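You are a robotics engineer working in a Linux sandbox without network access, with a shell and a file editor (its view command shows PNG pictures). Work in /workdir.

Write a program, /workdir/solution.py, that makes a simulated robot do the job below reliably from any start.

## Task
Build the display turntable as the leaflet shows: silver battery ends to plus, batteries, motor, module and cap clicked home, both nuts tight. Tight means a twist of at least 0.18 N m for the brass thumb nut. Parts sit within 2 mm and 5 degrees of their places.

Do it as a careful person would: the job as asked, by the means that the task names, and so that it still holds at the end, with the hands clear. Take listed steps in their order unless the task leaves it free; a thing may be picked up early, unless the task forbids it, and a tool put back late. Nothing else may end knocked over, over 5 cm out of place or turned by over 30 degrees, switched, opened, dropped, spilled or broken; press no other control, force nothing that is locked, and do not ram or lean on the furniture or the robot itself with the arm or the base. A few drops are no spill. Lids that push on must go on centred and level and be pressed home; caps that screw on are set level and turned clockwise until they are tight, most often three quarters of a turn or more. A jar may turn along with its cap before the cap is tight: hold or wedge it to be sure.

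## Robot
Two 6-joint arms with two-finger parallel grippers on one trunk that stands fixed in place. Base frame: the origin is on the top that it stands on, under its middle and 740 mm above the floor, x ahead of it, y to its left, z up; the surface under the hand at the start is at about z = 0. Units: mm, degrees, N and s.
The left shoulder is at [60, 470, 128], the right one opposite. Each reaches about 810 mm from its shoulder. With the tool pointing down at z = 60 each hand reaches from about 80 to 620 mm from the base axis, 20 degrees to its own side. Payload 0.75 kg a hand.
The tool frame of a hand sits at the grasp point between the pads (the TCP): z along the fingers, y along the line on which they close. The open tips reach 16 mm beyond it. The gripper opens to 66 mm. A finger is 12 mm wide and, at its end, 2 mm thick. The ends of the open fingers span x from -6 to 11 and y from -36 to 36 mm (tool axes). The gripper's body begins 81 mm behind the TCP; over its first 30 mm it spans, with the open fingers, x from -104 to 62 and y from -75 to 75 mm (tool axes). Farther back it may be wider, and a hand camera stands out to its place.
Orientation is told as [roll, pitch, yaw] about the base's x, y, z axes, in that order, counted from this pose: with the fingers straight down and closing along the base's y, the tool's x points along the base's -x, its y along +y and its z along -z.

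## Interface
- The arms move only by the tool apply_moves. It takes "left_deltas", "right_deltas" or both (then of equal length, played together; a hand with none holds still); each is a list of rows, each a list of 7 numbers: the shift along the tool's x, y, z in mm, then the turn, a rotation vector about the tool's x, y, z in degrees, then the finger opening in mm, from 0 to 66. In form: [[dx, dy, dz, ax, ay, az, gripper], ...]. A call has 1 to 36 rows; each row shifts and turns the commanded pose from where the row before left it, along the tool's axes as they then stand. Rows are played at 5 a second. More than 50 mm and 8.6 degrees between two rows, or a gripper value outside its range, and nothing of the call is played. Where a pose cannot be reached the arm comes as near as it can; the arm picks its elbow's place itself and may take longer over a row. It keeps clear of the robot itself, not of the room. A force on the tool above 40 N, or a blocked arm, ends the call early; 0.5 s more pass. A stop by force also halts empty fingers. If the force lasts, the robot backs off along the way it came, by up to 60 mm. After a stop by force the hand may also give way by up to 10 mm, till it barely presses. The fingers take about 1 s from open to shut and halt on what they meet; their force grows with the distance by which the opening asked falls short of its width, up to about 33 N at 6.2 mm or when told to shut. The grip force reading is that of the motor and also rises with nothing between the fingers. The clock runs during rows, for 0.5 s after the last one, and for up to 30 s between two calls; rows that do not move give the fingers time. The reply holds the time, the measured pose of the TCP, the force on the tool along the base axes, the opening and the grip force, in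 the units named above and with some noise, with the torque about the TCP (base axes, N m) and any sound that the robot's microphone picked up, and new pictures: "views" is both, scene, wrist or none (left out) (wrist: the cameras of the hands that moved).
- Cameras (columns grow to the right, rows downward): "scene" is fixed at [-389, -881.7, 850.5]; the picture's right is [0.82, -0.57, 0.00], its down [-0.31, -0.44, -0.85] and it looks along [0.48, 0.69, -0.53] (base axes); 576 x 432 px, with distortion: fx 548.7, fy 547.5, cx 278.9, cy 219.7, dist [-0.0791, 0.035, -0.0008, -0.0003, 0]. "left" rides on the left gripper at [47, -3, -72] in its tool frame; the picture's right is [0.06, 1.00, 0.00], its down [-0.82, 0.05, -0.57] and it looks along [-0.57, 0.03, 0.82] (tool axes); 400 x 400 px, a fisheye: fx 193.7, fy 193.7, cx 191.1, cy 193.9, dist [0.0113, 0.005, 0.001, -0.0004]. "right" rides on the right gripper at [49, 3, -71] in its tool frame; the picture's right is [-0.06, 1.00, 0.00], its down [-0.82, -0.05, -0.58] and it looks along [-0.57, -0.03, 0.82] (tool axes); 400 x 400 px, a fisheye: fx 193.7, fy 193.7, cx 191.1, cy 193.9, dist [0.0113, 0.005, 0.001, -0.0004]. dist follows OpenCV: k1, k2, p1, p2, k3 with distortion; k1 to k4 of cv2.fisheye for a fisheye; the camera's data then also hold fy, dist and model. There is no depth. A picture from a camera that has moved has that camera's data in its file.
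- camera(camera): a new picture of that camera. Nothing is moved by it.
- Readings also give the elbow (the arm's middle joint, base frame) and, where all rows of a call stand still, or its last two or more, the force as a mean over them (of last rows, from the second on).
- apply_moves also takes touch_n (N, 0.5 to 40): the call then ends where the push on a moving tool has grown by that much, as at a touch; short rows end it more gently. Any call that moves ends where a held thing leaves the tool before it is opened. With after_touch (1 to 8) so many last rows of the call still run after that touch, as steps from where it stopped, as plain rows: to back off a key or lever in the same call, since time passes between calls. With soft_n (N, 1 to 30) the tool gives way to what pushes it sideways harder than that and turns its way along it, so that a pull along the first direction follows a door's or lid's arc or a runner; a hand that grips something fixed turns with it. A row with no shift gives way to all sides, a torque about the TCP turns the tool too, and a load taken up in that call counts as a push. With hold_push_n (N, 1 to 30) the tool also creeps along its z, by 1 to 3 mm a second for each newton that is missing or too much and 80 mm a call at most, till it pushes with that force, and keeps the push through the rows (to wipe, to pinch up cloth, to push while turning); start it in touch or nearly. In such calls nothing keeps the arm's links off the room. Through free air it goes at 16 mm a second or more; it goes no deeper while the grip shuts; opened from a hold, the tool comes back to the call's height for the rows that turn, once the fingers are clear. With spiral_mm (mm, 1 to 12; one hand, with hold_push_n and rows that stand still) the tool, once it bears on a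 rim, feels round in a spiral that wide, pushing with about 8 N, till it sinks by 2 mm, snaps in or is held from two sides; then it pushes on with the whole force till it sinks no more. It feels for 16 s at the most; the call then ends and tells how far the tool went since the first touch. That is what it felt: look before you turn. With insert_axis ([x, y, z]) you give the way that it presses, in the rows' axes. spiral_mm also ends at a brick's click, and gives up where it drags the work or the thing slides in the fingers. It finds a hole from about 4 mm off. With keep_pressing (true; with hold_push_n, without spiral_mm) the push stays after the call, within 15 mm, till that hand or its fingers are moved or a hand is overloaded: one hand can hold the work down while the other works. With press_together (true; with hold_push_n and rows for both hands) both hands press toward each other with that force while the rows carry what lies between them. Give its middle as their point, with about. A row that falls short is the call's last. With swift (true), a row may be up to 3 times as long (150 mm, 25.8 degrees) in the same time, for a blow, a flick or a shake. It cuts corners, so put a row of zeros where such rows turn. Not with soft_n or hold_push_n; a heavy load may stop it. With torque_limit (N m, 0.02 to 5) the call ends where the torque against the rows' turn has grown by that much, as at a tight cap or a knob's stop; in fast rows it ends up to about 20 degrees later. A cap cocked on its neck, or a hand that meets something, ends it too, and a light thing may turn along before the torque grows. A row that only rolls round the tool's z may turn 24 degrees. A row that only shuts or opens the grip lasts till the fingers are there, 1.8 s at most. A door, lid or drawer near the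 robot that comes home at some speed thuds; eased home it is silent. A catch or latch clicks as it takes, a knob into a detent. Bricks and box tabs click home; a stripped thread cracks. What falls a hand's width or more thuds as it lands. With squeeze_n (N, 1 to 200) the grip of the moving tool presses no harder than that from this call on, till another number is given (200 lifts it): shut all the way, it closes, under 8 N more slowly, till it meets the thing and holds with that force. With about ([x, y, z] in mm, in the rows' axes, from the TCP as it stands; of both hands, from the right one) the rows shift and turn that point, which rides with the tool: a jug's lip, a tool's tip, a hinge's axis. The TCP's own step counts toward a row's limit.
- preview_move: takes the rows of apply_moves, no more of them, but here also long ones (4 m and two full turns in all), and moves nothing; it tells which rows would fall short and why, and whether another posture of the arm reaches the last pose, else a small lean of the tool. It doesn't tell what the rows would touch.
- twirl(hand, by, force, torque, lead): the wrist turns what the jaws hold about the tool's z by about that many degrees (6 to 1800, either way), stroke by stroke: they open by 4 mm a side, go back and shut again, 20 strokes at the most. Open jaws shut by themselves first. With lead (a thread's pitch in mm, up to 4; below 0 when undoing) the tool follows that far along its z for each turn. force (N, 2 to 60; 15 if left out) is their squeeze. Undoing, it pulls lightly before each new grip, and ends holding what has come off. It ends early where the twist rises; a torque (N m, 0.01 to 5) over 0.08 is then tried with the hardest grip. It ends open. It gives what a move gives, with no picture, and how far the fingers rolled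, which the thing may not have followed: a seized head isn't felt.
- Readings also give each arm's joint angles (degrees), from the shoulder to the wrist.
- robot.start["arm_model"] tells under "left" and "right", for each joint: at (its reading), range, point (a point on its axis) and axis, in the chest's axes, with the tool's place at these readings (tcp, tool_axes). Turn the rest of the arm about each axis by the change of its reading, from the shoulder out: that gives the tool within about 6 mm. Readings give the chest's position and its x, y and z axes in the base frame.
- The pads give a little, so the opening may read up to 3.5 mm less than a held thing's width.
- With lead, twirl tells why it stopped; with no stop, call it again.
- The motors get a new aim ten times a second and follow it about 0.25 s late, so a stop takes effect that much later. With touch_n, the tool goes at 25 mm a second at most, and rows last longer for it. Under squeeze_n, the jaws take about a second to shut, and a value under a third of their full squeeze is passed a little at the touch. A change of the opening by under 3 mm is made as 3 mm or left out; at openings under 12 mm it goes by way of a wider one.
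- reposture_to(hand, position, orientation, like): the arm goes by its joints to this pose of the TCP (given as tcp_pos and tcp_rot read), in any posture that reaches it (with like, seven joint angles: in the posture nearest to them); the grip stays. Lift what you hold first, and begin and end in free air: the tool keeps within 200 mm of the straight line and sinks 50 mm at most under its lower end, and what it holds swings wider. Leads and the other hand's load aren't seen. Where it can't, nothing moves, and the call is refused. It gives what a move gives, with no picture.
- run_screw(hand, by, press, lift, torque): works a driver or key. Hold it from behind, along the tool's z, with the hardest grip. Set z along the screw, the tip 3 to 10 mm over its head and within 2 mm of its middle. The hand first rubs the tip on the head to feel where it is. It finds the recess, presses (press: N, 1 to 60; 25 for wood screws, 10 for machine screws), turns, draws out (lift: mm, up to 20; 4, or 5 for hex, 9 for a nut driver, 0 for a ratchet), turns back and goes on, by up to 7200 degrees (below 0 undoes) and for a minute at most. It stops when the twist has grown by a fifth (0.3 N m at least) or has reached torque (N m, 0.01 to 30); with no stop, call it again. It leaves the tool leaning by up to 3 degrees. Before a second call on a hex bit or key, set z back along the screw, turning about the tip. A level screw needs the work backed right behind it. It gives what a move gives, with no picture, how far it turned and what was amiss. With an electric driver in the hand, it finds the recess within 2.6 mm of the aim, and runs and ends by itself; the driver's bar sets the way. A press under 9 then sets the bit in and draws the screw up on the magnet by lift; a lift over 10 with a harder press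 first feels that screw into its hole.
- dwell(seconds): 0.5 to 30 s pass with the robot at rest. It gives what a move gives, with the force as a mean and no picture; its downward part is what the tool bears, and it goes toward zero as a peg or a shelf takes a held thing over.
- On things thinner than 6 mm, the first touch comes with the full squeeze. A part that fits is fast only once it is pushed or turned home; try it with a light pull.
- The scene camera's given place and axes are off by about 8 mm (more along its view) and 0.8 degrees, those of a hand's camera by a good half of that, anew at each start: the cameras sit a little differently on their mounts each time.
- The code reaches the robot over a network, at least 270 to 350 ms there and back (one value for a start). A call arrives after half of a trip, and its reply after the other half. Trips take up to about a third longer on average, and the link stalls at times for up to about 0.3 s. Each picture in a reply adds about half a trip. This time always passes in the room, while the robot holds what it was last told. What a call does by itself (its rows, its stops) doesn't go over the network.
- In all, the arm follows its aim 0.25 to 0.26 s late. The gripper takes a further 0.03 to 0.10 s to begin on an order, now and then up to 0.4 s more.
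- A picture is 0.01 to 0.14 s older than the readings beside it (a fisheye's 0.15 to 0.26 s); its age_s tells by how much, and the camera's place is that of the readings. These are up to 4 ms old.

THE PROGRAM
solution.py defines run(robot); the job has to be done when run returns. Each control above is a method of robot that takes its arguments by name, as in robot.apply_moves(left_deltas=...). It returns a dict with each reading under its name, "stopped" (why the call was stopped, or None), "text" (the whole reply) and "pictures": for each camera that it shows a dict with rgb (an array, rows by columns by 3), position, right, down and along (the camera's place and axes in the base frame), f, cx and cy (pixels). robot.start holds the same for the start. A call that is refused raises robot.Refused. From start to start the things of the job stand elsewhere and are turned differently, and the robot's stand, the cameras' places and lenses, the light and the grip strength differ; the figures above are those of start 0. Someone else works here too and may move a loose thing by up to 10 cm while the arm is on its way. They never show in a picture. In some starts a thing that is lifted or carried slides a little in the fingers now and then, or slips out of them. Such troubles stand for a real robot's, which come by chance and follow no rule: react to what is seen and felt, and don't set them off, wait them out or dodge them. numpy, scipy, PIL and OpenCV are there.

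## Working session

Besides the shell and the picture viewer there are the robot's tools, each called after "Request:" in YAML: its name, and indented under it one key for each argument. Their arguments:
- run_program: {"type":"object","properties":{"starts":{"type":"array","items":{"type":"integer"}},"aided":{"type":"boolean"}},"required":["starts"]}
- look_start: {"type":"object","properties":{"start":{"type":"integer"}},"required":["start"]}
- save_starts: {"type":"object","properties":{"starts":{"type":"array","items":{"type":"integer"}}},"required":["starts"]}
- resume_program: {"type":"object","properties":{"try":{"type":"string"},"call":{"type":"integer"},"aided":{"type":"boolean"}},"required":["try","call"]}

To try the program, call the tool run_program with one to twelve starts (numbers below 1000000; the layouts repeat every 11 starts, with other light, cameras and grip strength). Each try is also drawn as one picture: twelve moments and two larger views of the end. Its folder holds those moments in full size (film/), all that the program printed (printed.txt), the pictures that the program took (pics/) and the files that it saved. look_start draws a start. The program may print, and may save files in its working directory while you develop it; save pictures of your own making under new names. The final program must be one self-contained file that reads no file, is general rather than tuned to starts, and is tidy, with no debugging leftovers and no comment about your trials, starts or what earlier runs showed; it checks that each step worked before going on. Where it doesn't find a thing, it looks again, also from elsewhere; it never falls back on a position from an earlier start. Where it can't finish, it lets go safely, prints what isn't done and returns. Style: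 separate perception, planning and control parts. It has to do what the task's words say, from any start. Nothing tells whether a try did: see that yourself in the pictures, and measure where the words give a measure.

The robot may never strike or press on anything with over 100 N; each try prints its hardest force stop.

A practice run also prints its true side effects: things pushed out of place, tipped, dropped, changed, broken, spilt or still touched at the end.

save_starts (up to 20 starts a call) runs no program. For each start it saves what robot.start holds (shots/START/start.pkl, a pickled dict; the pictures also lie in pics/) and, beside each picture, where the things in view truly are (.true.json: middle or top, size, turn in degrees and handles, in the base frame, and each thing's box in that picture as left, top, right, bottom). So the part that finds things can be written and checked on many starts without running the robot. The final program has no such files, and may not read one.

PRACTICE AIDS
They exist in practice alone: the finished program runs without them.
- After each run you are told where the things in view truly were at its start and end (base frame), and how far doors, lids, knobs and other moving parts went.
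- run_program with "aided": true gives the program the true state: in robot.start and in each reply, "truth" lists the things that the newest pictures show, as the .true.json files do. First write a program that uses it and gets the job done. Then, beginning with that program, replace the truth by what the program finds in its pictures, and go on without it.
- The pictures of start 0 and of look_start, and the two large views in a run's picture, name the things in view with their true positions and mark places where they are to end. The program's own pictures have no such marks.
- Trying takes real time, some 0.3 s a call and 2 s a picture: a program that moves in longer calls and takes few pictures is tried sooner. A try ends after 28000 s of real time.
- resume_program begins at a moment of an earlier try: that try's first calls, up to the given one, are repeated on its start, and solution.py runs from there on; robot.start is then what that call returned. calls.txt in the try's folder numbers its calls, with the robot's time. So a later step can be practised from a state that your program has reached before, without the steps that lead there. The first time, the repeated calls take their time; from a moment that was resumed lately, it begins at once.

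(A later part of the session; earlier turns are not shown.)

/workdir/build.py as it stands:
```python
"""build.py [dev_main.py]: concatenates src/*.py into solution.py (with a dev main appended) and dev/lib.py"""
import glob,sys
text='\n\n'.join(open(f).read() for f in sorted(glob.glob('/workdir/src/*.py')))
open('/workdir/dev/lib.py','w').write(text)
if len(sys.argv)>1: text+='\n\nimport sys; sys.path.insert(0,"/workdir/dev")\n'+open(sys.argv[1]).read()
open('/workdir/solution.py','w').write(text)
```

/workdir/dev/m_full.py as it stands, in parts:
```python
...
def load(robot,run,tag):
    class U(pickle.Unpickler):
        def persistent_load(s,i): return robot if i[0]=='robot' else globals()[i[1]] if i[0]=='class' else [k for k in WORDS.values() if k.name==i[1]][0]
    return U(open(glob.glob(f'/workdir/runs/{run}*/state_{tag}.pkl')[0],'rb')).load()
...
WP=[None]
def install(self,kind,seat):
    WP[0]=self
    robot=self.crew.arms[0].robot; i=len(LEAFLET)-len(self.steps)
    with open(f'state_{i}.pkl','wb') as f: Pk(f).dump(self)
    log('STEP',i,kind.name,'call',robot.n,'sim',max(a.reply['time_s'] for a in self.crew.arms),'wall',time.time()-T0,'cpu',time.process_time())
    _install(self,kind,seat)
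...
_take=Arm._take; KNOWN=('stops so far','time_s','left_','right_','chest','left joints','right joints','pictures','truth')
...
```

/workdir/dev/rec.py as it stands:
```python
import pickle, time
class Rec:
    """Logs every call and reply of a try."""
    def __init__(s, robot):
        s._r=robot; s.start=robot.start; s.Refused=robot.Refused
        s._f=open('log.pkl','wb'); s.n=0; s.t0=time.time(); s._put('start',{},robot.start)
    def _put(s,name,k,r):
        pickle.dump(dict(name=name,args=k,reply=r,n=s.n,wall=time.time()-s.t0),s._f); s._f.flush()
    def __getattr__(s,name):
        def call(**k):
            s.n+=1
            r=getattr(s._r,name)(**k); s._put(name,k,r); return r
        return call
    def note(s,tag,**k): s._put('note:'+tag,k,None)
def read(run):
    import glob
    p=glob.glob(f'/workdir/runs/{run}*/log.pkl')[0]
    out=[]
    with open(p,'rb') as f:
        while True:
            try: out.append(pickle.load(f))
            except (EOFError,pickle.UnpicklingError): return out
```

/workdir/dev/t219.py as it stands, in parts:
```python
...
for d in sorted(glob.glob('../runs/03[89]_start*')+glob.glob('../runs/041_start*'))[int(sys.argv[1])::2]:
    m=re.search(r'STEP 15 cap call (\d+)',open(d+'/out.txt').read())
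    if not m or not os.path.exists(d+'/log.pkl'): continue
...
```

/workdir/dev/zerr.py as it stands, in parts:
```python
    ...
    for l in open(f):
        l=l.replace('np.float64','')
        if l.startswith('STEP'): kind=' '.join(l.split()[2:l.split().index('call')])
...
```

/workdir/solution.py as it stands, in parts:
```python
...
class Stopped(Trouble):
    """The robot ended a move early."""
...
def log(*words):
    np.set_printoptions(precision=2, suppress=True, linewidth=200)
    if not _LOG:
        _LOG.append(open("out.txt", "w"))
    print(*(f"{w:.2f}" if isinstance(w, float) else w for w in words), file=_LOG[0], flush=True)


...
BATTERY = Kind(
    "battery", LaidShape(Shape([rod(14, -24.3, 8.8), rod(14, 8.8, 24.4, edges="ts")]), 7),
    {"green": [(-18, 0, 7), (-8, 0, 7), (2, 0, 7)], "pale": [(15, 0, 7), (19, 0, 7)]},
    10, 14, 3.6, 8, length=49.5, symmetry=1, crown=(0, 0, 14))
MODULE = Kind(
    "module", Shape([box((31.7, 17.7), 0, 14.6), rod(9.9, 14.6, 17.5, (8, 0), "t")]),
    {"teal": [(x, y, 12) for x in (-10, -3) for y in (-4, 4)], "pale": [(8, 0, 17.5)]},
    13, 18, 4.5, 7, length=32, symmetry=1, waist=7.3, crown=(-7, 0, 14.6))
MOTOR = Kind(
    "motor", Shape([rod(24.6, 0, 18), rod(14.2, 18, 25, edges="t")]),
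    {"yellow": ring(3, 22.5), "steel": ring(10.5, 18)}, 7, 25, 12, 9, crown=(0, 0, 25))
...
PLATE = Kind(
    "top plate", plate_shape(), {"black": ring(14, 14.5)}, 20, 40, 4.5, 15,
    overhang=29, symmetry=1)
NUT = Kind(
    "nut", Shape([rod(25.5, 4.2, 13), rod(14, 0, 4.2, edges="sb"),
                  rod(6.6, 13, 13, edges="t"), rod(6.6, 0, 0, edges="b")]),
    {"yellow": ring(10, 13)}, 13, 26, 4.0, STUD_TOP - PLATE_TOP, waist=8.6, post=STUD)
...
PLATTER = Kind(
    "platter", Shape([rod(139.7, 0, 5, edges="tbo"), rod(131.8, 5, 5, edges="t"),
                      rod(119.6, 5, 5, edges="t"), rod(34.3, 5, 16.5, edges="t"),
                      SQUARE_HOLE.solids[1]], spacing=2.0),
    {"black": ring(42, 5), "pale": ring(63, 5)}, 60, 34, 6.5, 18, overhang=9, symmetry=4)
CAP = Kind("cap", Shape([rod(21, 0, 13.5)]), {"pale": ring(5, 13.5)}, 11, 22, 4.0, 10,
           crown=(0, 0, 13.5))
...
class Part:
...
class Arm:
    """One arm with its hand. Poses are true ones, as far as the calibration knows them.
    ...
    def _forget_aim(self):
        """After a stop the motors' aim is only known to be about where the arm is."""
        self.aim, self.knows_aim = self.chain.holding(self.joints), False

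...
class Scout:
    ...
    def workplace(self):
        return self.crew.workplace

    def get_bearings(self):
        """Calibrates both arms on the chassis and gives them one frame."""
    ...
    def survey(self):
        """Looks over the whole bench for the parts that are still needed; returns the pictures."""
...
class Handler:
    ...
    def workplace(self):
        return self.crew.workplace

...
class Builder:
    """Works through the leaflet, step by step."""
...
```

```bash
cd /workdir; cat src/40_planning.py; cat dev/res.sh; sed -n 170,182p runs/043_start87/calls.txt | cut -c1-150
```

```text
# =====================================================================================
# Planning
# =====================================================================================

PAD = Fingers.PAD
LEANS = (0, 7, -7, 14, -14, 21, -21, 28, -28, 36, -36, 45, -45, 55, -55)
HAND_BODY = np.array([(x, y, -78.0) for x in np.linspace(-104, 66, 11) for y in np.linspace(-75, 75, 9)]
                     + [(x, y, z) for x in (-104, 80) for y in (-75, 0, 75) for z in (-115, -170)]
                     + [(x, y, -62.0) for x in (35, 50, 65) for y in (-18, 0, 18)])
# Small turns of the hand about its pads, which a part follows as the jaws close.
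SKEWS = [shift(*PAD) @ pose(turn((x, 0, z))) @ shift(*-PAD)
         for x, z in itertools.product((0, 15, -15), repeat=2)][1:]
RELAY_COST = 5.0


@lru_cache
def hand_points(opening):
    """Points on the hand, and the room that each needs."""
    points = np.vstack([Fingers(opening).surface(), HAND_BODY])
    return points, np.clip(1.0 + 0.07 * (Fingers.TIP_Z - points[:, 2]), 1.0, 8.0)


def hand_clearance(workplace, hand, opening, but=None):
    points, room = hand_points(round(opening))
    return float((workplace.distance(carry(hand, points), but) - room).min())


def widest_opening(workplace, hand, width, margins, but=None):
    """A part's width with the first of these margins that leaves the fingers clear."""
    openings = [min(width + margin, 66) for margin in margins]
    return next((opening for opening in openings if hand_clearance(workplace, hand, opening, but) > 2.5),
                openings[-1])


def elbow_room(workplace, arm, joints):
    return workplace.from_wall(arm.chain.elbow_corners(joints)).min() - 14


def posture(workplace, arm, hand):
    """The joint angles for a pose, or None if it is out of reach or the elbow has no room."""
    joints = arm.solve(hand)
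    return joints if joints is not None and elbow_room(workplace, arm, joints) > 0 else None


def outward(arm, point):
    return unit((point - arm.chain.shoulder) * (X + Y))


def roll_of(arm, hand):
    """How far a hand is turned from the arm's own direction."""
    return wrap(heading(np.cross(hand[:3, 1], Z)) - heading(outward(arm, hand[:3, 3])))


def aimed(arm, point, offset, roll, lean=(0, 0, 0)):
    """The pose of a hand that points down, rolled and leant, with a point at that offset from it."""
    rotation = turn(lean) @ turn(Z * (heading(outward(arm, point)) + roll)) @ POINTING_DOWN
    return pose(rotation, point - rotation @ offset)


def swerve(workplace, point, berth):
    """The level step that takes a point so far from the robot's mast and pedestals, and the wall."""
    step = -max(berth + 40 - workplace.from_wall(point), 0) * Y
    for shape, frame in ROBOT_BODY:
        offset = (point - frame[:3, 3]) * (X + Y)
        step = step + max(berth + shape.skin[:, 0].max() - length(offset), 0) * unit(offset + 60 * X)
    return step


def rest_pose(arm):
    return pose(POINTING_DOWN, arm.chain.shoulder + (280, -30 * np.sign(arm.chain.shoulder[1]), 92))


def viewpoint(workplace, arm, point, offset, roll, lean=(0, 0, 0)):
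    """A clear pose that is as near as can be to the aimed one, or None."""
    changes = itertools.product((0, 8, -8, 16, -16, 24, -24, 32, 40), (0, 30, -30), (0, 25, 50))
    for tip, swing, back in sorted(changes, key=lambda c: abs(c[0]) + 0.5 * abs(c[1]) + 0.6 * c[2]):
        hand = aimed(arm, point, offset + back * Z, roll + swing, lean + tip * np.cross(outward(arm, point), Z))
        if (arm.chain.stretch(hand) < 0.97 and hand_clearance(workplace, hand, 66) > 10
                and posture(workplace, arm, hand) is not None and not arm.meets_own_body(hand)):
            return hand
    return None


def survey_points(workplace, stagger):
    """Points of the bench to look at, in rows across the mat, each with the roll of the hand.

    A staggered survey also looks back at the robot's feet, where things may have rolled.
    """
    points = []
    for row, y in enumerate(np.arange(-400, 560, 180) + 90 * stagger):
        xs = np.array([-170, -10, 140]) + 45 * stagger
        points += [(carry(workplace.mat, (x, y, BOARD_TOP)), 60 * stagger) for x in xs[::(-1) ** row]
                   if abs(y) > 130 or x < -80]
    for y in (60, 180, 300) if stagger else ():
        points = [(np.array([170.0, -y, 0]), 110), *points, (np.array([170.0, y, 0]), -110)]
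    return points


def grip_of(kind, yaw, lean):
    """The hand's pose in a part's frame."""
    height = kind.tips + 7 * abs(np.sin(lean * RAD)) + (Fingers.TIP_Z - PAD[2]) * np.cos(lean * RAD)
    height += (0.4 * kind.height - height) * ramp(abs(lean), 100, 130)
    return spin(yaw) @ shift(0, 0, height) @ pitch(lean) @ pose(POINTING_DOWN) @ shift(*-PAD)


def way_out(part, grip):
    """The way up along the faces by which a part is gripped, for each mm of height."""
    normal = part.pose[:3, :3] @ part.kind.face(grip[:3, 1])
    return (Z - normal[2] * normal) / (1 - normal[2] ** 2)


def strain(arm, hand):
    """A quick measure of how awkward a pose is for an arm."""
    stretch = arm.chain.stretch(moved(hand, 20 * Z))
    if stretch > 0.988:
        return np.inf
    roll = roll_of(arm, hand)
    return ((max(stretch - 0.89, 0) / 0.05) ** 2 + (angle_between(hand[:3, 2], -Z) / 16) ** 2
            + (roll / 150) ** 2 + (max(abs(roll) - 140, 0) / 15) ** 2)


def crowding(workplace, arm, hand, opening, but=None, slack=0.0):
    """A measure of how near the hand comes to other things; infinite if it cannot be there."""
    raised, clearance = moved(hand, 20 * Z), hand_clearance(workplace, hand, opening, but)
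    joints = posture(workplace, arm, raised) if clearance > -slack else None
    if (joints is None or arm.solve(hand) is None
            or any(arm.meets_own_body(moved(hand, up * Z)) for up in (0, 22, 45))):
        return np.inf
    rooms = np.array([clearance / 2, hand_clearance(workplace, raised, opening, but) / 12,
                      elbow_room(workplace, arm, joints) / 25])
    mishaps = sum(abs(gap(hand, other)).max() < 12 for other in workplace.mishaps)
    return np.maximum(1 - rooms, 0) ** 2 @ (3, 6, 6) + 2 * mishaps


def easiest(workplace, arm, hands, opening, but=None, slack=0.0):
    """The cost of the best of these poses of the hand, and that pose or None."""
    best = np.inf, None
    for cost, hand in sorted(((strain(arm, hand), hand) for hand in hands), key=lambda item: item[0]):
        if cost >= best[0]:
            break
        cost += crowding(workplace, arm, hand, opening, but, slack)
        if cost < best[0]:
            best = cost, hand
    return best


def turns_of(target, symmetry):
    return [target @ spin(k * 360 / symmetry) for k in range(symmetry)]


@dataclass
class Carry:
    """A way to take a part somewhere: to its seat or, for another grip, to one of some stopovers."""
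    cost: float = np.inf
    grip: np.ndarray = None
    stopovers: list = None


def grip_groups(kind, symmetry):
    """Leans with their grips, in groups that a target with that symmetry does not tell apart."""
    yaws = np.arange(kind.grip_turns) * 360 / kind.grip_turns
    count = len(yaws) if kind.length else len(yaws) // symmetry
    return [(lean, [grip_of(kind, yaw, lean) for yaw in yaws[first::count]])
            for lean in LEANS for first in range(count)]


def plan_carry(workplace, arm, part, targets, bound=np.inf, but=None, groups=None):
    """The grip with which an arm best takes a part to one of these poses."""
    kind, best, but = part.kind, Carry(bound), but or part
    options = []
    for lean, grips in groups or grip_groups(kind, len(targets)):
        takes, puts = [part.pose @ grip for grip in grips], [target @ grips[0] for target in targets]
        width, putting = kind.span(grips[0]), min(strain(arm, hand) for hand in puts)
        for skewed in (False, True) if len(grips) == 1 and not groups else (False,):
            hands = [takes[0] @ skew for skew in SKEWS] if skewed else takes
            oddness = (lean / 20) ** 2 + 2 * (width > kind.width) + 4 * skewed
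            options.append((oddness + putting + min(strain(arm, hand) for hand in hands), oddness, width, hands, puts))
    for least, oddness, width, takes, puts in sorted(options, key=lambda option: option[0]):
        if least >= best.cost:
            break
        taking, hand = easiest(workplace, arm, takes, width + 9, but)
        if taking < best.cost:
            cost = oddness + taking + easiest(workplace, arm, puts, width + 6, but)[0]
            if cost < best.cost:
                best = Carry(cost, inverse(part.pose) @ hand)
    return best if best.grip is not None else Carry()


def free_spots(workplace, part, arms):
    """Level places before the robot with room for a part; those that suit these arms come first."""
    radius, spots = max(part.kind.radius, 16), []
    for x, y in itertools.product(np.arange(115, 480, 12), np.arange(-300, 301, 15)):
        floors = workplace.floor((x, y, 0) + (radius + 6) * circle(16))
        spot = np.array([x, y, floors[0]])
        cost = sum(strain(arm, aimed(arm, spot, 20 * Z, 0)) for arm in arms) + (y / 400) ** 2
        if np.ptp(floors) == 0 and cost < np.inf and workplace.could_lie_at(spot + radius * X):
            room = workplace.room(spot + disc(radius) + 6 * Z, part).min()
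            if room > 7:
                spots.append((cost + 3 * (1 - room / 40) ** 2 + (length(swerve(workplace, spot, 135)) / 55) ** 2, spot))
    chosen = []
    for _, spot in sorted(spots, key=lambda item: item[0]):
        if all(length(spot - other) > 30 for other in chosen):
            chosen.append(spot)
    return [shift(*spot) for spot in chosen]


def plan_righting(workplace, arm, part):
    """How a part that has tumbled is tipped onto its foot, or else laid where that can be done."""
    best, kind, spots = Carry(), part.kind, free_spots(workplace, part, [arm])[:3]
    for yaw in np.arange(kind.grip_turns) * 360 / kind.grip_turns:
        x_up, y_up, z_up = (part.pose @ spin(yaw))[2, :3]
        if abs(y_up) > 0.3 or x_up > 0.3:
            continue
        tilt = heading((z_up, -x_up)) % 360
        groups = [(lean / 2, [grip_of(kind, yaw + side, wrap(sign * (lean - tilt)))])
                  for lean in LEANS for side, sign in ((0, 1), (180, -1))]
        for spot in spots:
            facing = spot @ spin(heading(-outward(arm, spot[:3, 3])))
            standing = [turned @ kind.tipped(26, yaw) for turned in turns_of(spot, 24)]
            lying, askew, inverted = (
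                [facing @ spin(aside) @ kind.tipped(angle, yaw) for aside in asides] for angle, asides in (
                    (np.clip(tilt, 90, 102), (0, 30, -30)), (np.clip(tilt, 90, 102), (60, -60, 90, -90, 120, -120)),
                    (180, (0, 30, -30))))
            for detour, targets in zip(np.array([0, 3, 6, 10]) * RELAY_COST, (standing, lying, askew, inverted)):
                way = plan_carry(workplace, arm, part, targets, best.cost - detour, groups=groups)
                if way.grip is not None:
                    best = Carry(way.cost + detour, way.grip, targets)
    return best


def plan_delivery(workplace, arm, arms, part, targets):
    """How an arm best starts a part on its way to one of these poses, straight or by way of a stopover."""
    if part.has_tumbled:
        return plan_righting(workplace, arm, part)
    would_wedge = part.kind is MOTOR and tilt_of(part.pose) > 15  # it has to be gripped dead upright
    best = Carry() if would_wedge else plan_carry(workplace, arm, part, targets)
    for second in arms:
        for spot in free_spots(workplace, part, {arm, second})[:3] if best.cost > RELAY_COST + 1 else ():
            bound = best.cost - RELAY_COST
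            last = plan_carry(workplace, second, Part(part.kind, spot), targets, bound, part)
            if last.cost < bound:
                stopovers = turns_of(spot, 24)
                first = plan_carry(workplace, arm, part, stopovers, bound - last.cost)
                if first.cost < np.inf:
                    best = Carry(first.cost + last.cost + RELAY_COST, first.grip, stopovers)
    return best


def within_reach(workplace, arm, hand):
    """That pose, or else one that the arm can take: nearer, farther from the shoulder, or less leant."""
    away = outward(arm, hand[:3, 3])
    for _ in range(60):
        joints = arm.solve(hand)
        if arm.chain.stretch(hand) > 0.985:
            hand = moved(hand, -4 * away)
        elif joints is None and arm.chain.stretch(hand) > 0.6:
            hand = pose(turn_between(hand[:3, 2], hand[:3, 2] - 0.15 * Z) @ hand[:3, :3], hand[:3, 3])
        elif joints is None or elbow_room(workplace, arm, joints) < 8:
            hand = moved(hand, 8 * away)
        else:
            break
    return hand


def loaded_clearance(workplace, arm, hand, opening):
    """How clear of everything a hand and what it holds would be at that pose."""
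    if arm.load is None:
        return hand_clearance(workplace, hand, opening)
    skin = carry(hand @ arm.held, arm.load.shape.skin)
    return min(hand_clearance(workplace, hand, arm.width), workplace.distance(skin).min())


def detours(workplace, arm, ends):
    """Lists of stops from one pose to another: ever higher, then also ever wider of the robot."""
    low, high = sorted(end[2, 3] for end in ends)
    for berth, height in itertools.product((0, 145, 200), np.arange(low, high + 170, 20)):
        legs = []
        for end in ends:
            up, aside = max(height - end[2, 3], 0) * Z, swerve(workplace, end[:3, 3], berth)
            steps = [up] * int(up[2] > 3) + [up + aside] * int(aside.any())
            legs.append([within_reach(workplace, arm, moved(end, step)) for step in steps])
        yield legs[0] + legs[1][::-1] + [ends[1]]


def plan_travel(workplace, arm, goal, opening):
    """Joint angles along the first way to a pose that keeps the hand and its load clear.

    Away from its ends a way should have 22 mm of room. The share of that which it has is its ease.
    """
    ends = (arm.hand, goal)
    at_ends = min(loaded_clearance(workplace, arm, end, opening) for end in ends) - 1
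    least, best = min(at_ends - 4, 0), (0.15, None)
    for way in filter(None, map(arm.route, detours(workplace, arm, ends))):
        ease = 1.0
        for joints in way:
            hand = arm.calibration.hand(joints)
            aside = min(length((hand - end)[:2, 3]) + length(gap(hand, end)[3:]) for end in ends)
            wanted, room = min(at_ends + 0.5 * aside, 22), loaded_clearance(workplace, arm, hand, opening)
            ease = min(ease, (room - least) / (wanted - least), 1.3 + elbow_room(workplace, arm, joints) / 8)
            if ease < best[0]:
                break
        if ease == 1:
            return way
        best = max(best, (ease, way), key=lambda item: item[0])
    log("  tight travel", 100 * best[0], ends[0][:3, 3], goal[:3, 3], min(elbow_room(workplace, arm, q) for q in best[1] or [arm.joints]), min(loaded_clearance(workplace, arm, arm.calibration.hand(q), opening) for q in best[1] or [arm.joints]), at_ends)
    if best[1] is None:
        raise Trouble(f"the {arm.side} arm finds no clear way to {goal[:3, 3].round()}")
    return best[1]
#!/bin/bash
# res.sh RUN STEP UNTIL : builds solution.py for resume_program
cd /workdir; sed "s/^RESUME=None; UNTIL=16/RESUME=('$1',$2); UNTIL=$3/" dev/m_full.py > dev/m_res.py; python3 build.py dev/m_res.py
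170 441.4 s apply_moves
171 442.6 s apply_moves
172 443.9 s apply_moves
173 445.6 s apply_moves
174 446.8 s apply_moves
175 449.2 s apply_moves
176 452.3 s apply_moves
177 454.2 s reposture_to
178 461.3 s apply_moves
179 467.7 s apply_moves
180 474.1 s apply_moves
181 482.5 s apply_moves
182 487.3 s apply_moves
```

```bash
cd /workdir; cat dev/m_full.py; cat dev/x_edge.py; cat src/50_control.py
```

```text
from rec import Rec
import pickle, json, glob, time, traceback
WORDS={'battery':BATTERY,'module':MODULE,'motor':MOTOR,'white':WHITE,'yellow':YELLOW,'blue':BLUE,'red d':RED,'top plate':PLATE,'nut':NUT,'ball':BALL,'platter':PLATTER,'cap':CAP}
class Pk(pickle.Pickler):
    def persistent_id(s,o):
        if isinstance(o,Kind): return ('kind',o.name)
        if isinstance(o,Rec): return ('robot',)
        if isinstance(o,type) and o.__name__ in globals() and globals()[o.__name__] is o and o is not Rec and o.__module__==Kind.__module__: return ('class',o.__name__)
    def reducer_override(s,o):
        if type(o).__module__==Kind.__module__ and not isinstance(o,type) and hasattr(o,'__dict__'):
            d={k:v for k,v in o.__dict__.items() if k not in('_slopes','clear','staggers')}|({'_slopes':{}} if isinstance(o,Picture) else {})
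            return object.__new__,(type(o),),d
        return NotImplemented
def load(robot,run,tag):
    class U(pickle.Unpickler):
        def persistent_load(s,i): return robot if i[0]=='robot' else globals()[i[1]] if i[0]=='class' else [k for k in WORDS.values() if k.name==i[1]][0]
    return U(open(glob.glob(f'/workdir/runs/{run}*/state_{tag}.pkl')[0],'rb')).load()
_install=Builder.install; _run=run; T0=time.time()
WP=[None]
def install(self,kind,seat):
    WP[0]=self
    robot=self.crew.arms[0].robot; i=len(LEAFLET)-len(self.steps)
    with open(f'state_{i}.pkl','wb') as f: Pk(f).dump(self)
    log('STEP',i,kind.name,'call',robot.n,'sim',max(a.reply['time_s'] for a in self.crew.arms),'wall',time.time()-T0,'cpu',time.process_time())
    _install(self,kind,seat)
Builder.install=install
CAP_S=3800; CAP_T=9; TR=[0]; _eh=Builder.empty_hands
def eh(self): TR[0]+=1; _eh(self)
Builder.empty_hands=eh
_take=Arm._take; KNOWN=('stops so far','time_s','left_','right_','chest','left joints','right joints','pictures','truth')
def take(self,reply):
    _take(self,reply)
    if reply['time_s']>CAP_S or TR[0]>CAP_T: raise RuntimeError('DEV CAP')
    x=[l for l in reply['text'].splitlines() if not l.startswith(KNOWN)]
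    if x and x!=['heard: snap'] and self.robot.n: log('  !!',self.robot.n,x,self.hand[:3,3],self.width)
Arm._take=take
def report(arm,tag):
    k=arm.load; arm.robot.note('inhand',kind=k.name,side=arm.side,grasp=arm.held,held=arm.held); TT=arm.reply.get('truth') or []
    T=[t for t in TT if any(w in t['name'] and v is k for w,v in WORDS.items()) and abs(t['centre'][2]-arm.hand[2,3])<28 and length(np.subtract(t['centre'],arm.hand[:3,3]))<50]
    C=[t for t in TT if 'chassis' in t['name']]; e=''
    if T and C:
        w=WP[0].workplace; est=carry(inverse(w.chassis)@arm.hand@arm.held,(0,0,k.height/2)); tr=turn(Z*(-90-C[0]['yaw']))@(np.array(T[0]['centre'])-(*C[0]['centre'][:2],0))
        xa=unit((inverse(w.chassis)@arm.hand)[:3,0]*(X+Y)); d=est-tr
        if length(tr[:2])<110: e=f'ERR {arm.side} {k.name}| {d[0]:.2f} {d[1]:.2f} {d[2]:.2f} {d@xa:.2f} {d@np.cross(xa,Z):.2f}'
    log('    pic',arm.robot.n,'held',arm.held[:3,3],'tilt',tilt_of(arm.hand@arm.held),'w',arm.width,[(t['centre'],t['tilt']) for t in T],e)
_slid=Handler.has_slid
def has_slid(arm,picture):
    res=_slid(arm,picture); report(arm,'hover'); return res
Handler.has_slid=staticmethod(has_slid)
RESUME=None; UNTIL=16
def run(robot):
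    robot=Rec(robot)
    try:
        if RESUME:
            b=load(robot,*RESUME); b.scout.staggers=itertools.cycle((1.0,-1.0,0.5,0.0))
            for a in b.crew.arms: a._take(robot.start); a._forget_aim(); a.opening=float(np.clip(a.width,0,66))
            while len(b.steps)>16-UNTIL: b.install(*b.steps[0]); b.steps.pop(0)
            b.withdraw()
        else: _run(robot)
    except Exception: log(traceback.format_exc()); print(traceback.format_exc()[-150:])
    import resource; log('END',robot.n,time.time()-T0,'cpu',time.process_time(),'MB',resource.getrusage(0).ru_maxrss//1000)

CAP_S=6000; CAP_T=30
def spoil(self,rng,kind,offsets):
    w=self.workplace
    for attempt in range(3):
        try:
            parts=[p for p in w.candidates(kind) if not getattr(p,'spoilt',0)]
            if not parts: return
            part=parts[0]; arm=self.crew.nearest(part.position); part=self.scout.inspect(arm,part)
            if tilt_of(part.pose)>10: part.spoilt=1; return
            for _ in range(60):
                d=rng.uniform(*offsets); s=1 if arm.side=='left' else -1
                at=(-150-d,s*rng.uniform(20,330)) if rng.random()<.6 else (rng.uniform(-100,130),s*(400+d))
                spot=w.mat@shift(*at,BOARD_TOP)@spin(rng.uniform(0,360))
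                if w.room(spot[:3,3]+disc(25)+8*Z,part).min()<22: continue
                T=turns_of(spot,24 if kind.is_round else 2); way=plan_carry(w,arm,part,T,4)
                if way.grip is not None: break
            else: return
            self.handler.pick(arm,part,way.grip); target,_=self.handler.bring(arm,T,26)
            arm.approach(target@inverse(arm.held),arm.held[:3,3],18,rng.uniform(1,4)); arm.load=None; arm.relax(); arm.set_opening(widest_opening(w,arm.hand,kind.width,(38,30,20))); arm.set_opening(arm.opening); arm.rise(45,look=True)
            p=Part(kind,target); p.spoilt=1; w.note([p])
            log('DROP',kind.name,np.array(at),d,[(t['centre'],t['tilt']) for t in arm.reply['truth'] if any(x in t['name'] and v is kind for x,v in WORDS.items()) and length(np.subtract(t['centre'],target[:3,3]))<100])
            return
        except Trouble as e: log('spoil',e); self.empty_hands()
def build(self):
    WP[0]=self
    rng=np.random.default_rng(int(abs(self.crew.arms[0].joints).sum()*1000))
    self.scout.get_bearings(); self.scout.survey()
    for kind,o in ((MOTOR,(0,10)),(NUT,(0,6)),(MODULE,(0,7)),(CAP,(0,7))): spoil(self,rng,kind,o)
    self.scout.staggers=itertools.cycle((0.0,1.0,-1.0,0.5)); self.scout.survey()
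    while self.steps:
        try: self.install(*self.steps[0])
        except Trouble as e:
            log('FAILED',e); print('FAILED',self.steps[0][0].name); k,seat=self.steps[0]
            if k not in(MODULE,MOTOR,NUT,CAP): raise
            self.workplace.built.append(Part(k,self.workplace.chassis@seat)); TR[0]=0
        self.steps.pop(0)
Builder.build=build
_persist=Builder.persist
Builder.persist=lambda s,a,n:_persist(s,a,min(n,7))
# =====================================================================================
# Control
# =====================================================================================

class Arm:
    """One arm with its hand. Poses are true ones, as far as the calibration knows them.

    The joints are springs with friction: each stays put while the motor's aim is within a dead
    band. A turn of the aim also shakes the wrist a little, so the last of a way is made of shifts.
    """

    STIFFNESS = np.array([90.0, 250.0, 220.0, 45.0, 86.0, 20.0]) * RAD  # N m per degree
    BORNE = 5.5  # N: an upward force that is more than the joints' friction

    def __init__(self, robot, side):
        self.robot, self.side = robot, side
        self.chain = Chain(robot.start, side)
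        self.heard = ""
        self._take(robot.start)
        self._forget_aim()
        self.load = self.held = None  # the kind of part in the hand, and its pose there
        self.opening = float(np.clip(self.width, 0, 66))
        mount = inverse(self.chain.forward(self.joints)) @ camera_pose(robot.start["pictures"][side])
        self.calibration = Calibration(self.chain, mount)

    # ---- state

    @property
    def hand(self):
        return self.calibration.hand(self.joints)

    def _take(self, reply):
        side = self.side
        rotation = Rotation.from_euler("xyz", reply[side + "_tcp_rot"], degrees=True).as_matrix()
        coarse = np.array(reply[side + "_joint angles"], float)[JOINTS]
        tool = self.chain.base @ pose(rotation @ POINTING_DOWN, reply[side + "_tcp_pos"])
        self.joints = self.chain.refine(tool, coarse)
        self.width = reply[side + "_gripper_width"]
        self.force = np.array(reply.get(side + "_mean force") or reply[side + "_force"], float)
        self.torque = np.array(reply[side + "_torque"], float)
        self.heard += str(reply.get("heard") or "")
        self.reply = reply

    def _forget_aim(self):
        """After a stop the motors' aim is only known to be about where the arm is."""
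        self.aim, self.knows_aim = self.chain.holding(self.joints), False

    def miss(self, goal, point):
        """The way from a point of the tool to where it would be at that pose."""
        return carry(goal, point) - carry(self.hand, point)

    @property
    def span(self):
        """The load's width between the jaws."""
        return self.load.span(inverse(self.held))

    def has_lost_load(self):
        return self.load is not None and self.width < 0.5 * self.span

    def check_hold(self):
        if self.has_lost_load():
            raise Trouble(f"the {self.load.name} has slipped out")

    def picture(self):
        return Picture(self.reply["pictures"][self.side], self.joints, self.width, self.calibration)

    def solve(self, frame, seed=None):
        """The readings at which the hand truly is at that pose, or None if out of reach."""
        joints = self.chain.inverse(frame, None if seed is None else seed + self.calibration.zeros)
        if joints is None:
            return None
        joints = joints - self.calibration.zeros
        low, high = self.chain.limits.T
        return joints if ((joints > low + 3) & (joints < high - 3)).all() else None

    def jacobian(self, point):
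        return self.chain.jacobian(self.joints + self.calibration.zeros, point)[0]

    # ---- calls to the robot

    def play(self, aims, opening=None, still=1, look=False):
        """Sends the motors' aim through these joint angles; returns a picture if asked to."""
        self.opening = self.opening if opening is None else float(np.clip(opening, 0, 66))
        steps, here, frame = [], self.aim, self.chain.forward(self.aim)
        for aim in aims:
            whole = gap(frame, self.chain.forward(aim))
            count = int(max(length(whole[:3]) / 44, length(whole[3:]) / 7.8, abs(aim - here).max() / 7.8)) + 1
            for joints in np.linspace(here, aim, count + 1)[1:]:
                step = gap(frame, self.chain.forward(joints))
                steps.append(np.r_[step[:3].round(1), step[3:].round(2)])  # as the robot rounds them
                frame = frame @ nudge(steps[-1])
            here = aim
        self._send(steps + [np.zeros(6)] * still, self.chain.refine(frame, here), look)
        return self.picture() if look else None

    def roll(self, angle, rate=23.0, still=1, **options):
        """Turns the last joint alone, by at most `rate` degrees a row; clockwise is positive."""
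        count = int(abs(angle) / rate) + 1
        stride = round(angle / count, 2)
        aim = self.chain.refine(self.chain.forward(self.aim) @ spin(count * stride),
                                self.aim + count * stride * self.chain.clockwise)
        self._send([np.r_[0, 0, 0, stride * Z]] * count + [np.zeros(6)] * still, aim, **options)

    def _send(self, steps, aim, look=False, **options):
        rows = [[*map(float, step), self.opening] for step in steps]
        for first in range(0, len(rows), 36):
            views = "wrist" if look and first + 36 >= len(rows) else "none"
            self._take(self.robot.apply_moves(
                **{self.side + "_deltas": rows[first:first + 36]}, views=views, **options))
            if self.reply["stopped"] or "short" in self.reply["text"]:
                self._forget_aim()
                raise Stopped(f"the {self.side} arm stopped: {self.reply['stopped'] or 'out of reach'}")
        self.aim = aim

    def reposture(self, joints):
        """Goes to these joint angles in a way that leaves the motors' aim exactly known."""
        tool = inverse(self.chain.base) @ self.chain.forward(joints)
        angles = Rotation.from_matrix(tool[:3, :3] @ POINTING_DOWN).as_euler("xyz", degrees=True)
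        self._take(self.robot.reposture_to(
            hand=self.side, position=tool[:3, 3].tolist(), orientation=angles.tolist(),
            like=np.insert(joints, 2, 0.0).tolist()))
        self.aim, self.knows_aim = np.array(joints), True

    def meets_own_body(self, frame):
        """Asks the robot whether a pose close to the arm's pedestal is barred."""
        inward = (self.chain.shoulder - frame[:3, 3]) * (X + Y)
        joints = self.solve(moved(frame, 4 * unit(inward))) if length(inward) < 235 else None
        if joints is None:
            return False
        row = [*map(float, gap(self.chain.forward(self.aim), self.chain.forward(joints))), 66.0]
        return "no clear posture" in self.robot.preview_move(**{self.side + "_deltas": [row]})["text"]

    def set_opening(self, opening):
        self.play([], opening, still=2)

    def look(self):
        return self.play([], still=2, look=True)

    # ---- free moves

    def route(self, stops, stride=28.0):
        """Joint angles along a smooth way round the shoulder through these poses, or None."""
        way = [self.joints]
        for stop in stops:
            start, end = way[-1], self.solve(stop)
            if end is None:
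                return None
            ends = [self.calibration.hand(q)[:3, 3] - self.chain.shoulder for q in (start, end)]
            polar = np.array([(length(v[:2]), heading(v) * RAD, v[2]) for v in ends])
            count = int(max(length(ends[1] - ends[0]) / stride, abs(end - start)[3:].max() / 6.5)) + 1
            for even in np.arange(1, count + 1) / count:
                share = even - 0.6 * np.sin(2 * np.pi * even) / (2 * np.pi) * (count > 3)
                radius, bearing, height = polar[0] + share * (polar[1] - polar[0])
                blend = start + share * (end - start)
                position = self.chain.shoulder + (radius * np.cos(bearing), radius * np.sin(bearing), height)
                joints = self.solve(pose(self.calibration.hand(blend)[:3, :3], position), blend)
                way.append(blend if joints is None else joints)
        return way[1:]

    def follow(self, way, opening=None, look=False):
        return self.play([self.chain.holding(joints) for joints in way], opening, 3 if look else 1, look)

    def go(self, goal, opening=None, look=False, stride=28.0):
        way = self.route([goal], stride)
        if way is None:
            raise Trouble(f"the {self.side} arm cannot reach {goal[:3, 3].round()}")
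        return self.follow(way, opening, look)

    def rise(self, height, look=False, way=Z):
        """Lifts the hand in a straight line, as far as the arm reaches."""
        start, zeros, joints, aims = self.hand, self.calibration.zeros, self.joints, []
        for up in np.linspace(0, height, int(height / 8) + 2)[1:]:
            higher = moved(start, up * way)
            if self.chain.stretch(higher) > 0.993:
                break
            joints = self.chain.refine(higher, joints + zeros) - zeros
            aims.append(self.chain.holding(joints, joints - self.joints))
        return self.play(aims, still=3 if look else 1, look=look)

    # ---- fine moves

    def align(self, goal, point, onward=-Z):
        """Turns all joints so that the hand, and above all a point of it, comes to a pose close by.

        They are left ready to go on that way.
        """
        twist = turn_of(goal[:3, :3] @ self.hand[:3, :3].T)
        motion = np.linalg.solve(self.jacobian(point), np.r_[self.miss(goal, point), twist])
        ready = np.linalg.solve(self.jacobian(point), np.r_[10 * onward, 0, 0, 0]) * (0, 1, 1, 0, 0, 0)
        self.play([self.chain.holding(self.joints + motion, way) for way in (motion, motion, ready)])

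    def glide(self, step, point):
        """Moves a point of the tool by a small step, without a turn of the aim.

        The waist's aim is taken across its dead band for that, or else to the middle of it.
        The straighter the arm is, the less of a step along it is made at once.
        """
        swing, command = self.jacobian(point)[:3, 0], self.chain.forward(self.aim)
        lead = (command - self.chain.forward(self.joints))[:3, 3] @ unit(swing)
        aside, radial = step @ unit(swing), np.cross(unit(swing), Z)
        most = 12 * (1 - self.chain.stretch(command))
        step = step + radial * (np.clip(step @ radial, -most, most) - step @ radial)
        if abs(aside) < 0.25:
            slack = -lead - aside
        else:
            slack = np.sign(aside) * max(self.chain.WAIST_FRICTION * length(swing) - np.sign(aside) * lead, 0)
        self.play([self.chain.refine(moved(command, step + slack * unit(swing)), self.aim)])

    def descend(self, goal, point, height, steering=0.55, stride=2.5, way=Z):
        """Lets a point of the tool sink to some height over its place, unless something bears it.

        `steering` is the share of its error beside that way up that each step makes good.
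        Returns the height that it is at.
        """
        miss, lag = self.miss(goal, point), 0.0
        while -miss[2] > height + 0.6 and "snap" not in self.heard:
            down = np.clip(-miss[2] - height, 1.2, stride)
            self.glide(steering * (miss - miss[2] * way) - down * way, point)
            before, miss = miss, self.miss(goal, point)
            shortfall = 0.4 * down - (miss - before)[2]
            lag = max(lag + shortfall, 0)
            log("     glide", -miss, turn_of(self.hand[:3, :3] @ goal[:3, :3].T), self.force, lag, self.heard)
            if lag > 3.4 or (shortfall > 0 and self.force[2] > self.BORNE):
                break
        return -miss[2]

    def approach(self, goal, point, start, end, way=Z):
        """Lines the hand up at one height over a pose, and comes down to another."""
        self.heard = ""
        self.align(moved(goal, start * way), point)
        return self.descend(goal, point, end, way=way)

    def relax(self, opening=None):
        self.play([self.chain.holding(self.joints)], opening, still=1 if opening is None else 2)

    def bear_down(self, goal, point, force):
        """Has a point of the tool push straight down and give way sideways, turned as at that pose."""
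        jacobian = self.jacobian(point)
        upright = np.linalg.solve(jacobian, np.r_[0, 0, 0, turn_of(goal[:3, :3] @ self.hand[:3, :3].T)])
        lead = jacobian[2] * -force / (1000 * RAD * self.STIFFNESS)
        sinking = np.linalg.solve(jacobian, np.r_[-Z, 0, 0, 0])
        self.play([self.chain.holding(self.joints + upright, sinking) + lead])

    def push(self, goal, point, limit, lowest=-4.5):
        """Pushes down ever harder, till something clicks or it holds against that force.

        Returns the height of a point of the tool over its place; it is taken no lower than `lowest`.
        """
        force, stalled, height = 6.0, 0, -self.miss(goal, point)[2]
        while stalled < 2 and height > lowest and "snap" not in self.heard:
            self.bear_down(goal, point, force)
            before, height = height, -self.miss(goal, point)[2]
            log("     push", force, -self.miss(goal, point), turn_of(self.hand[:3, :3] @ goal[:3, :3].T), self.force, self.heard)
            if before - height < 1.0:
                stalled += force >= limit
                force = min(force + 5, limit)
        return height
```

```bash
cd /workdir; grep -H "^LOST" runs/03[5-9]*/out.txt runs/04[0-3]*/out.txt | sed 's/runs\///; s/\/out.txt//' | cut -c1-150; grep -H "left the tool" runs/03[5-9]*/out.txt runs/04[0-3]*/out.txt | grep TROUBLE| sed 's/runs\///; s/\/out.txt//' | cut -c1-100; ls runs | grep -c "^03[6-9]\|^04[013]"
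```

```text
036_start25:LOST top plate [438.09 275.47 182.62] [122.65 317.75   0.23]
036_start27:LOST platter [ 490.82 -378.16   63.14] [ 141.8  -377.38    0.41]
036_start28:LOST top plate [346.14 199.3  167.25] [ 18.03 231.42   0.12]
038_start34:LOST top plate [417.1  361.36 143.68] [ 63.02 248.03   0.07]
038_start42:LOST platter [405.83 -70.17 123.53] [  19.51 -195.46   -0.45]
039_start46:LOST motor [322.76  14.43 149.74] [-34.54   6.68   0.26]
039_start52:LOST top plate [487.44 442.3   58.69] [130.65 330.65  -0.16]
039_start55:LOST nut [178.37 187.6   58.56] [-129.99   78.3    -0.47]
039_start55:LOST platter [234.69 -73.98 142.6 ] [ -73.39 -183.91   -0.04]
040_start56:LOST nut [200.96 361.41  59.01] [-153.92  251.57    0.  ]
041_start75:LOST nut [ 282.13 -109.66   73.54] [-104.46 -230.35    0.  ]
041_start76:LOST nut [188.95  46.15  58.11] [-122.42   87.47   -0.42]
041_start77:LOST battery [205.71 529.95  38.65] [-102.84  413.69    0.06]
042_start74:LOST nut [172.39  28.3   47.75] [-184.28  -82.79   -0.46]
043_start87:LOST motor [304.59  96.42 128.64] [ -6.36 137.64   0.29]
043_start88:LOST battery [113.92 163.61  48.95] [-194.41   53.99   -0.02]
036_start27:TROUBLE the right arm stopped: stopped in row 6 (right hand): the held thing left the to
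036_start28:TROUBLE the left arm stopped: stopped in row 6 (left hand): the held thing left the tool
038_start34:TROUBLE the left arm stopped: stopped in row 6 (left hand): the held thing left the tool
038_start42:TROUBLE the right arm stopped: stopped in row 7 (right hand): the held thing left the to
039_start46:TROUBLE the left arm stopped: stopped in row 16 (left hand): the held thing left the too
039_start52:TROUBLE the left arm stopped: stopped in row 6 (left hand): the held thing left the tool
039_start55:TROUBLE the left arm stopped: stopped in row 7 (left hand): the held thing left the tool
039_start55:TROUBLE the left arm stopped: stopped in row 5 (left hand): the held thing left the tool
041_start76:TROUBLE the right arm stopped: stopped in row 6 (right hand): the held thing left the to
041_start77:TROUBLE the left arm stopped: stopped in row 3 (left hand): the held thing left the tool
042_start74:TROUBLE the left arm stopped: stopped in row 6 (left hand): the held thing left the tool
043_start87:TROUBLE the left arm stopped: stopped in row 7 (left hand): the held thing left the tool
043_start88:TROUBLE the left arm stopped: stopped in row 7 (left hand): the held thing left the tool
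70
```

```bash
cd /workdir; for r in 039_start44 039_start55 040_start66 041_start77 043_start88; do echo == $r; awk '/^STEP 15/{f=1} f' runs/$r/out.txt | grep -v "glide\|push \|track\|miss\|closed\|inhand\|pic \|strays" | sed 's/np.float64//g' | cut -c1-210; done
```

```text
== 039_start44
STEP 15 cap call 1065 sim 1968.90 wall 1102.97 cpu 84.62
SURVEY 13 [('cap', [467.0, -148.0, 6.0], (0.45))]
  inspect right [('cap', [471.4, -147.6, -1.4], 0, (0.38))]
  hole 150.00 [ 74.1   95.3  107.83]
  hole 48.67 [ 69.87  81.5  106.33]
PLAN cap right 51.90 (170.0, 22) (array([187. , -15. ,  23.5]), 180.0)
TROUBLE the cap has moved
  inspect right [('cap', [467.7, -146.9, 3.1], 29, (0.4))]
  hole 102.00 [ 61.1  78.8 102. ]
  hole 137.67 [115.33 121.63 144.17]
PLAN cap right 10.15 (28.0, 22) None
TROUBLE the cap has moved
  inspect right [('cap', [467.0, -149.2, 3.2], 28, (0.38))]
  hole 5.00 [22.53 24.63 27.17]
PLAN cap right 18.34 (91.0, 22) (array([188.96,  -8.54,  20.5 ]), 90.0)
  inspect right []
  hole 70.67 [69.   71.47 74.  ]
PLAN cap right 8.22 (59.0, 22) (array([196.04, -45.  ,  14.6 ]), 25.999999999999996)
  inspect left [('cap', [197.2, -43.0, 8.1], 0, (0.76))]
  hole 252.67 [254.   254.33 254.83]
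  hole 253.33 [249.63 253.57 254.  ]
PLAN cap left 0.06 (0.0, 22) None
  chassis [ 0.12  0.35  0.04  0.03  0.02 -0.  ] 0.70 266
  at [-0.2  -0.07 10.68]
  down 5.88 
  chassis [-0.23 -0.36 -0.3   0.   -0.   -0.  ] 0.73 614
  seated [0.02 0.32 0.55 0.63 2.46 0.  ] 0.72 1.00 160
END 1192 1256.34 cpu 113.11 MB 225
== 039_start55
STEP 15 cap call 1183 sim 2237.40 wall 1256.48 cpu 85.92
  inspect right [('cap', [471.4, -141.2, -1.4], 0, (0.48))]
  hole 3.67 [32.77 35.83 41.5 ]
PLAN cap right 31.45 (104.0, 22) (array([231.05, -39.6 ,  22.23]), 97.75477895233442)
  inspect right [('cap', [239.5, -43.5, 8.0], 0, (0.38))]
  hole 85.00 [83.87 87.33 89.5 ]
PLAN cap right 15.24 (106.0, 22) (array([237.66, -38.96,  23.08]), 102.0)
  SLID [  6.19   0.02   1.18  -0.04 -20.46  -0.01]
  inspect right [('cap', [236.3, -44.1, 10.7], 0, (0.37))]
  hole 116.67 [111.53 119.13 123.  ]
PLAN cap right 7.79 (58.0, 22) (array([196.04, -45.  ,  14.6 ]), 25.999999999999996)
  inspect left [('cap', [196.8, -43.0, 8.2], 0, (0.72))]
  hole 239.33 [231.17 237.97 245.67]
  hole 250.33 [244.83 248.3  253.17]
PLAN cap left 0.05 (0.0, 22) None
  chassis [0.05 0.27 0.13 0.   0.02 0.  ] 0.72 251
  at [-0.34  0.64  9.91]
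  down 5.60 
  chassis [-0.17 -1.35 -0.14 -0.    0.02 -0.  ] 0.72 635
  seated [ 1.28  1.12 -0.15  0.62 -4.46 -0.02] 0.70 1.00 149
END 1331 1409.00 cpu 107.78 MB 230
== 040_start66
STEP 15 cap call 1531 sim 3751.40 wall 2245.65 cpu 406.85
  inspect right [('cap', [472.6, -136.8, -3.2], 0, (0.42))]
  hole 8.33 [26.73 29.63 34.33]
PLAN cap right 26.09 (112.0, 22) (array([189.02, -23.56,  20.74]), 91.00657051408177)
  inspect right []
  hole 72.00 [67.93 74.97 83.33]
PLAN cap right 6.00 (50.0, 22) (array([184.04, -30.  ,  14.6 ]), 25.999999999999996)
  inspect left [('cap', [185.3, -22.7, 8.2], 0, (0.7))]
  hole 239.00 [233.87 238.8  242.5 ]
  hole 243.67 [244.1  245.   245.33]
PLAN cap left 0.00 (0.0, 22) None
  chassis [-0.06  0.36  0.04  0.01  0.01  0.  ] 0.70 257
  at [-0.05 -0.21 11.8 ]
  down 3.47 
  chassis [ 0.11 -0.47 -0.12 -0.   -0.01  0.  ] 0.73 626
  seated [ 0.15 -0.27  0.23 -0.71  0.9   0.  ] 0.71 1.00 159
END 1635 2415.92 cpu 433.24 MB 271
== 041_start77
STEP 15 cap call 1084 sim 2195.40 wall 1444.54 cpu 117.74
  inspect right [('cap', [472.3, -140.7, -2.3], 0, (0.42))]
  hole 12.67 [35.4  37.6  41.17]
PLAN cap right 31.44 (97.0, 22) (array([231.  , -39.56,  20.67]), 90.7149400749384)
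  inspect right []
  hole 101.00 [101.33 106.77 112.33]
PLAN cap right 9.45 (63.0, 22) (array([196.04, -45.  ,  14.6 ]), 25.999999999999996)
TROUBLE the cap has moved
  inspect right [('cap', [237.6, -39.8, 8.0], 0, (0.36))]
  hole 111.67 [110.   115.87 122.83]
PLAN cap right 8.30 (58.0, 22) (array([184.04, -15.  ,  14.6 ]), 25.999999999999996)
  inspect left [('cap', [184.7, -18.1, 8.3], 0, (0.73))]
  hole 251.33 [251.   251.67 252.  ]
  hole 252.67 [254.1  254.67 255.  ]
PLAN cap left 0.00 (0.0, 22) None
  chassis [ 0.47  0.53  0.22  0.01 -0.    0.  ] 0.73 254
  at [ 0.43  0.32 11.22]
  down 5.31 
  chassis [ 0.8  -1.27 -0.14 -0.01  0.   -0.  ] 0.74 617
  seated [-0.98  0.02 -0.15 -0.22  0.86  0.  ] 0.72 1.00 159
END 1193 1628.06 cpu 152.80 MB 234
== 043_start88
STEP 15 cap call 1058 sim 2082.10 wall 1237.11 cpu 93.73
SURVEY 19 [('cap', [466.0, -142.0, 6.0], (0.37))]
  inspect right [('cap', [466.7, -140.4, 4.8], 33, (0.37))]
  hole 6.67 [20.83 23.93 27.  ]
PLAN cap right 31.46 (105.0, 22) (array([218.92, -39.71,  22.35]), 98.36739746631648)
  inspect right []
TROUBLE the cap is not where it was seen
SURVEY 20 [('cap', [227.0, -45.0, 10.0], (0.45))]
  inspect left []
  hole 58.33 [59.73 62.9  67.67]
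PLAN cap left 10.14 (69.0, 22) (array([112.04, 150.  ,   4.6 ]), 25.999999999999996)
  tight travel 15.00 [214.88 -45.23  57.7 ] [110.09 149.55  47.59] 456.00 16.82 15.82
TROUBLE the left arm finds no clear way to [110. 150.  48.]
  inspect right []
  hole 40.67 [40.67 43.33 46.17]
PLAN cap right 14.33 (73.0, 22) (array([256.04, -45.  ,  14.6 ]), 25.999999999999996)
  tight travel 15.00 [216.04 -47.6   56.47] [252.07 -43.31  58.45] 1088.93 8.83 7.83
TROUBLE the right arm finds no clear way to [252. -43.  58.]
  SLID [ 0.32 -0.03  0.53  0.04 -6.84 -0.03]
  inspect right [('cap', [207.3, -50.9, 9.4], 0, (0.66))]
  hole 30.00 [ 58.6  68.8 114. ]
PLAN cap right 43.23 (144.0, 22) (array([218.97, -39.77,  22.73]), 102.0)
  inspect right []
  hole 51.33 [52.77 55.   58.67]
PLAN cap right 8.82 (59.0, 22) (array([256.04, -45.  ,  14.6 ]), 25.999999999999996)
  inspect left [('cap', [261.1, -46.9, 8.2], 0, (0.71))]
  hole 206.33 [197.03 205.37 225.33]
  hole 239.67 [224.97 238.2  250.67]
PLAN cap left 0.57 (7.0, 22) None
  chassis [-0.16  0.6  -0.06  0.01  0.02  0.  ] 0.69 254
  at [ 0.46 -0.85 11.6 ]
  down 6.88 
  chassis [ 0.36 -1.22 -0.25 -0.   -0.01  0.  ] 0.72 633
  seated [-0.03  0.36  0.58 -0.46  2.48  0.01] 0.70 1.00 159
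END 1301 1558.95 cpu 153.60 MB 229
```

```bash
cd /workdir; cat > dev/x_drop.py <<'E'

CAP_S=6500; CAP_T=30
TODROP={BATTERY,MOTOR,NUT,PLATE,PLATTER}; RNG=[None]
_send=Arm._send
def send(self,steps,aim,look=False,**o):
    if self.load in TODROP and look and len(steps)>10 and not o:
        TODROP.discard(self.load); k=int(RNG[0].integers(2,min(len(steps)-4,8))); log('DROP',self.load.name,k,len(steps))
        rows=[[*map(float,s),0.0] for s in steps[:k]]+[[*map(float,s),min(self.span+25,66.0)] for s in steps[k:k+3]]+[[0.0]*6+[min(self.span+25,66.0)]]*2+[[0.0]*7]*6
        self._take(self.robot.apply_moves(**{self.side+'_deltas':rows},views='none')); self._forget_aim()
        raise Stopped('dropped')
    _send(self,steps,aim,look,**o)
Arm._send=send
def build(self):
    WP[0]=self
    RNG[0]=np.random.default_rng(int(abs(self.crew.arms[0].joints).sum()*1000))
    self.scout.get_bearings(); self.scout.survey()
    while self.steps:
        try: self.install(*self.steps[0])
        except Trouble as e:
            log('FAILED',e); print('FAILED',self.steps[0][0].name); k,seat=self.steps[0]
            if k not in(BATTERY,MODULE,MOTOR,NUT,CAP): raise
            self.workplace.built.append(Part(k,self.workplace.chassis@seat)); TR[0]=0
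        self.steps.pop(0)
Builder.build=build
_persist=Builder.persist
Builder.persist=lambda s,a,n:_persist(s,a,min(n,8))
_print=print
def print(*a):
    if not str(a[0]).startswith('Trying'): _print(*a)
E
cat dev/m_full.py dev/x_drop.py > dev/m_drop.py; python3 build.py dev/m_drop.py; python3 -c "import ast;ast.parse(open('solution.py').read())"; cp -r src src_v14; df -h /workdir | tail -1
```

```text
/dev/vda        252G   20G   62G  25% /
```

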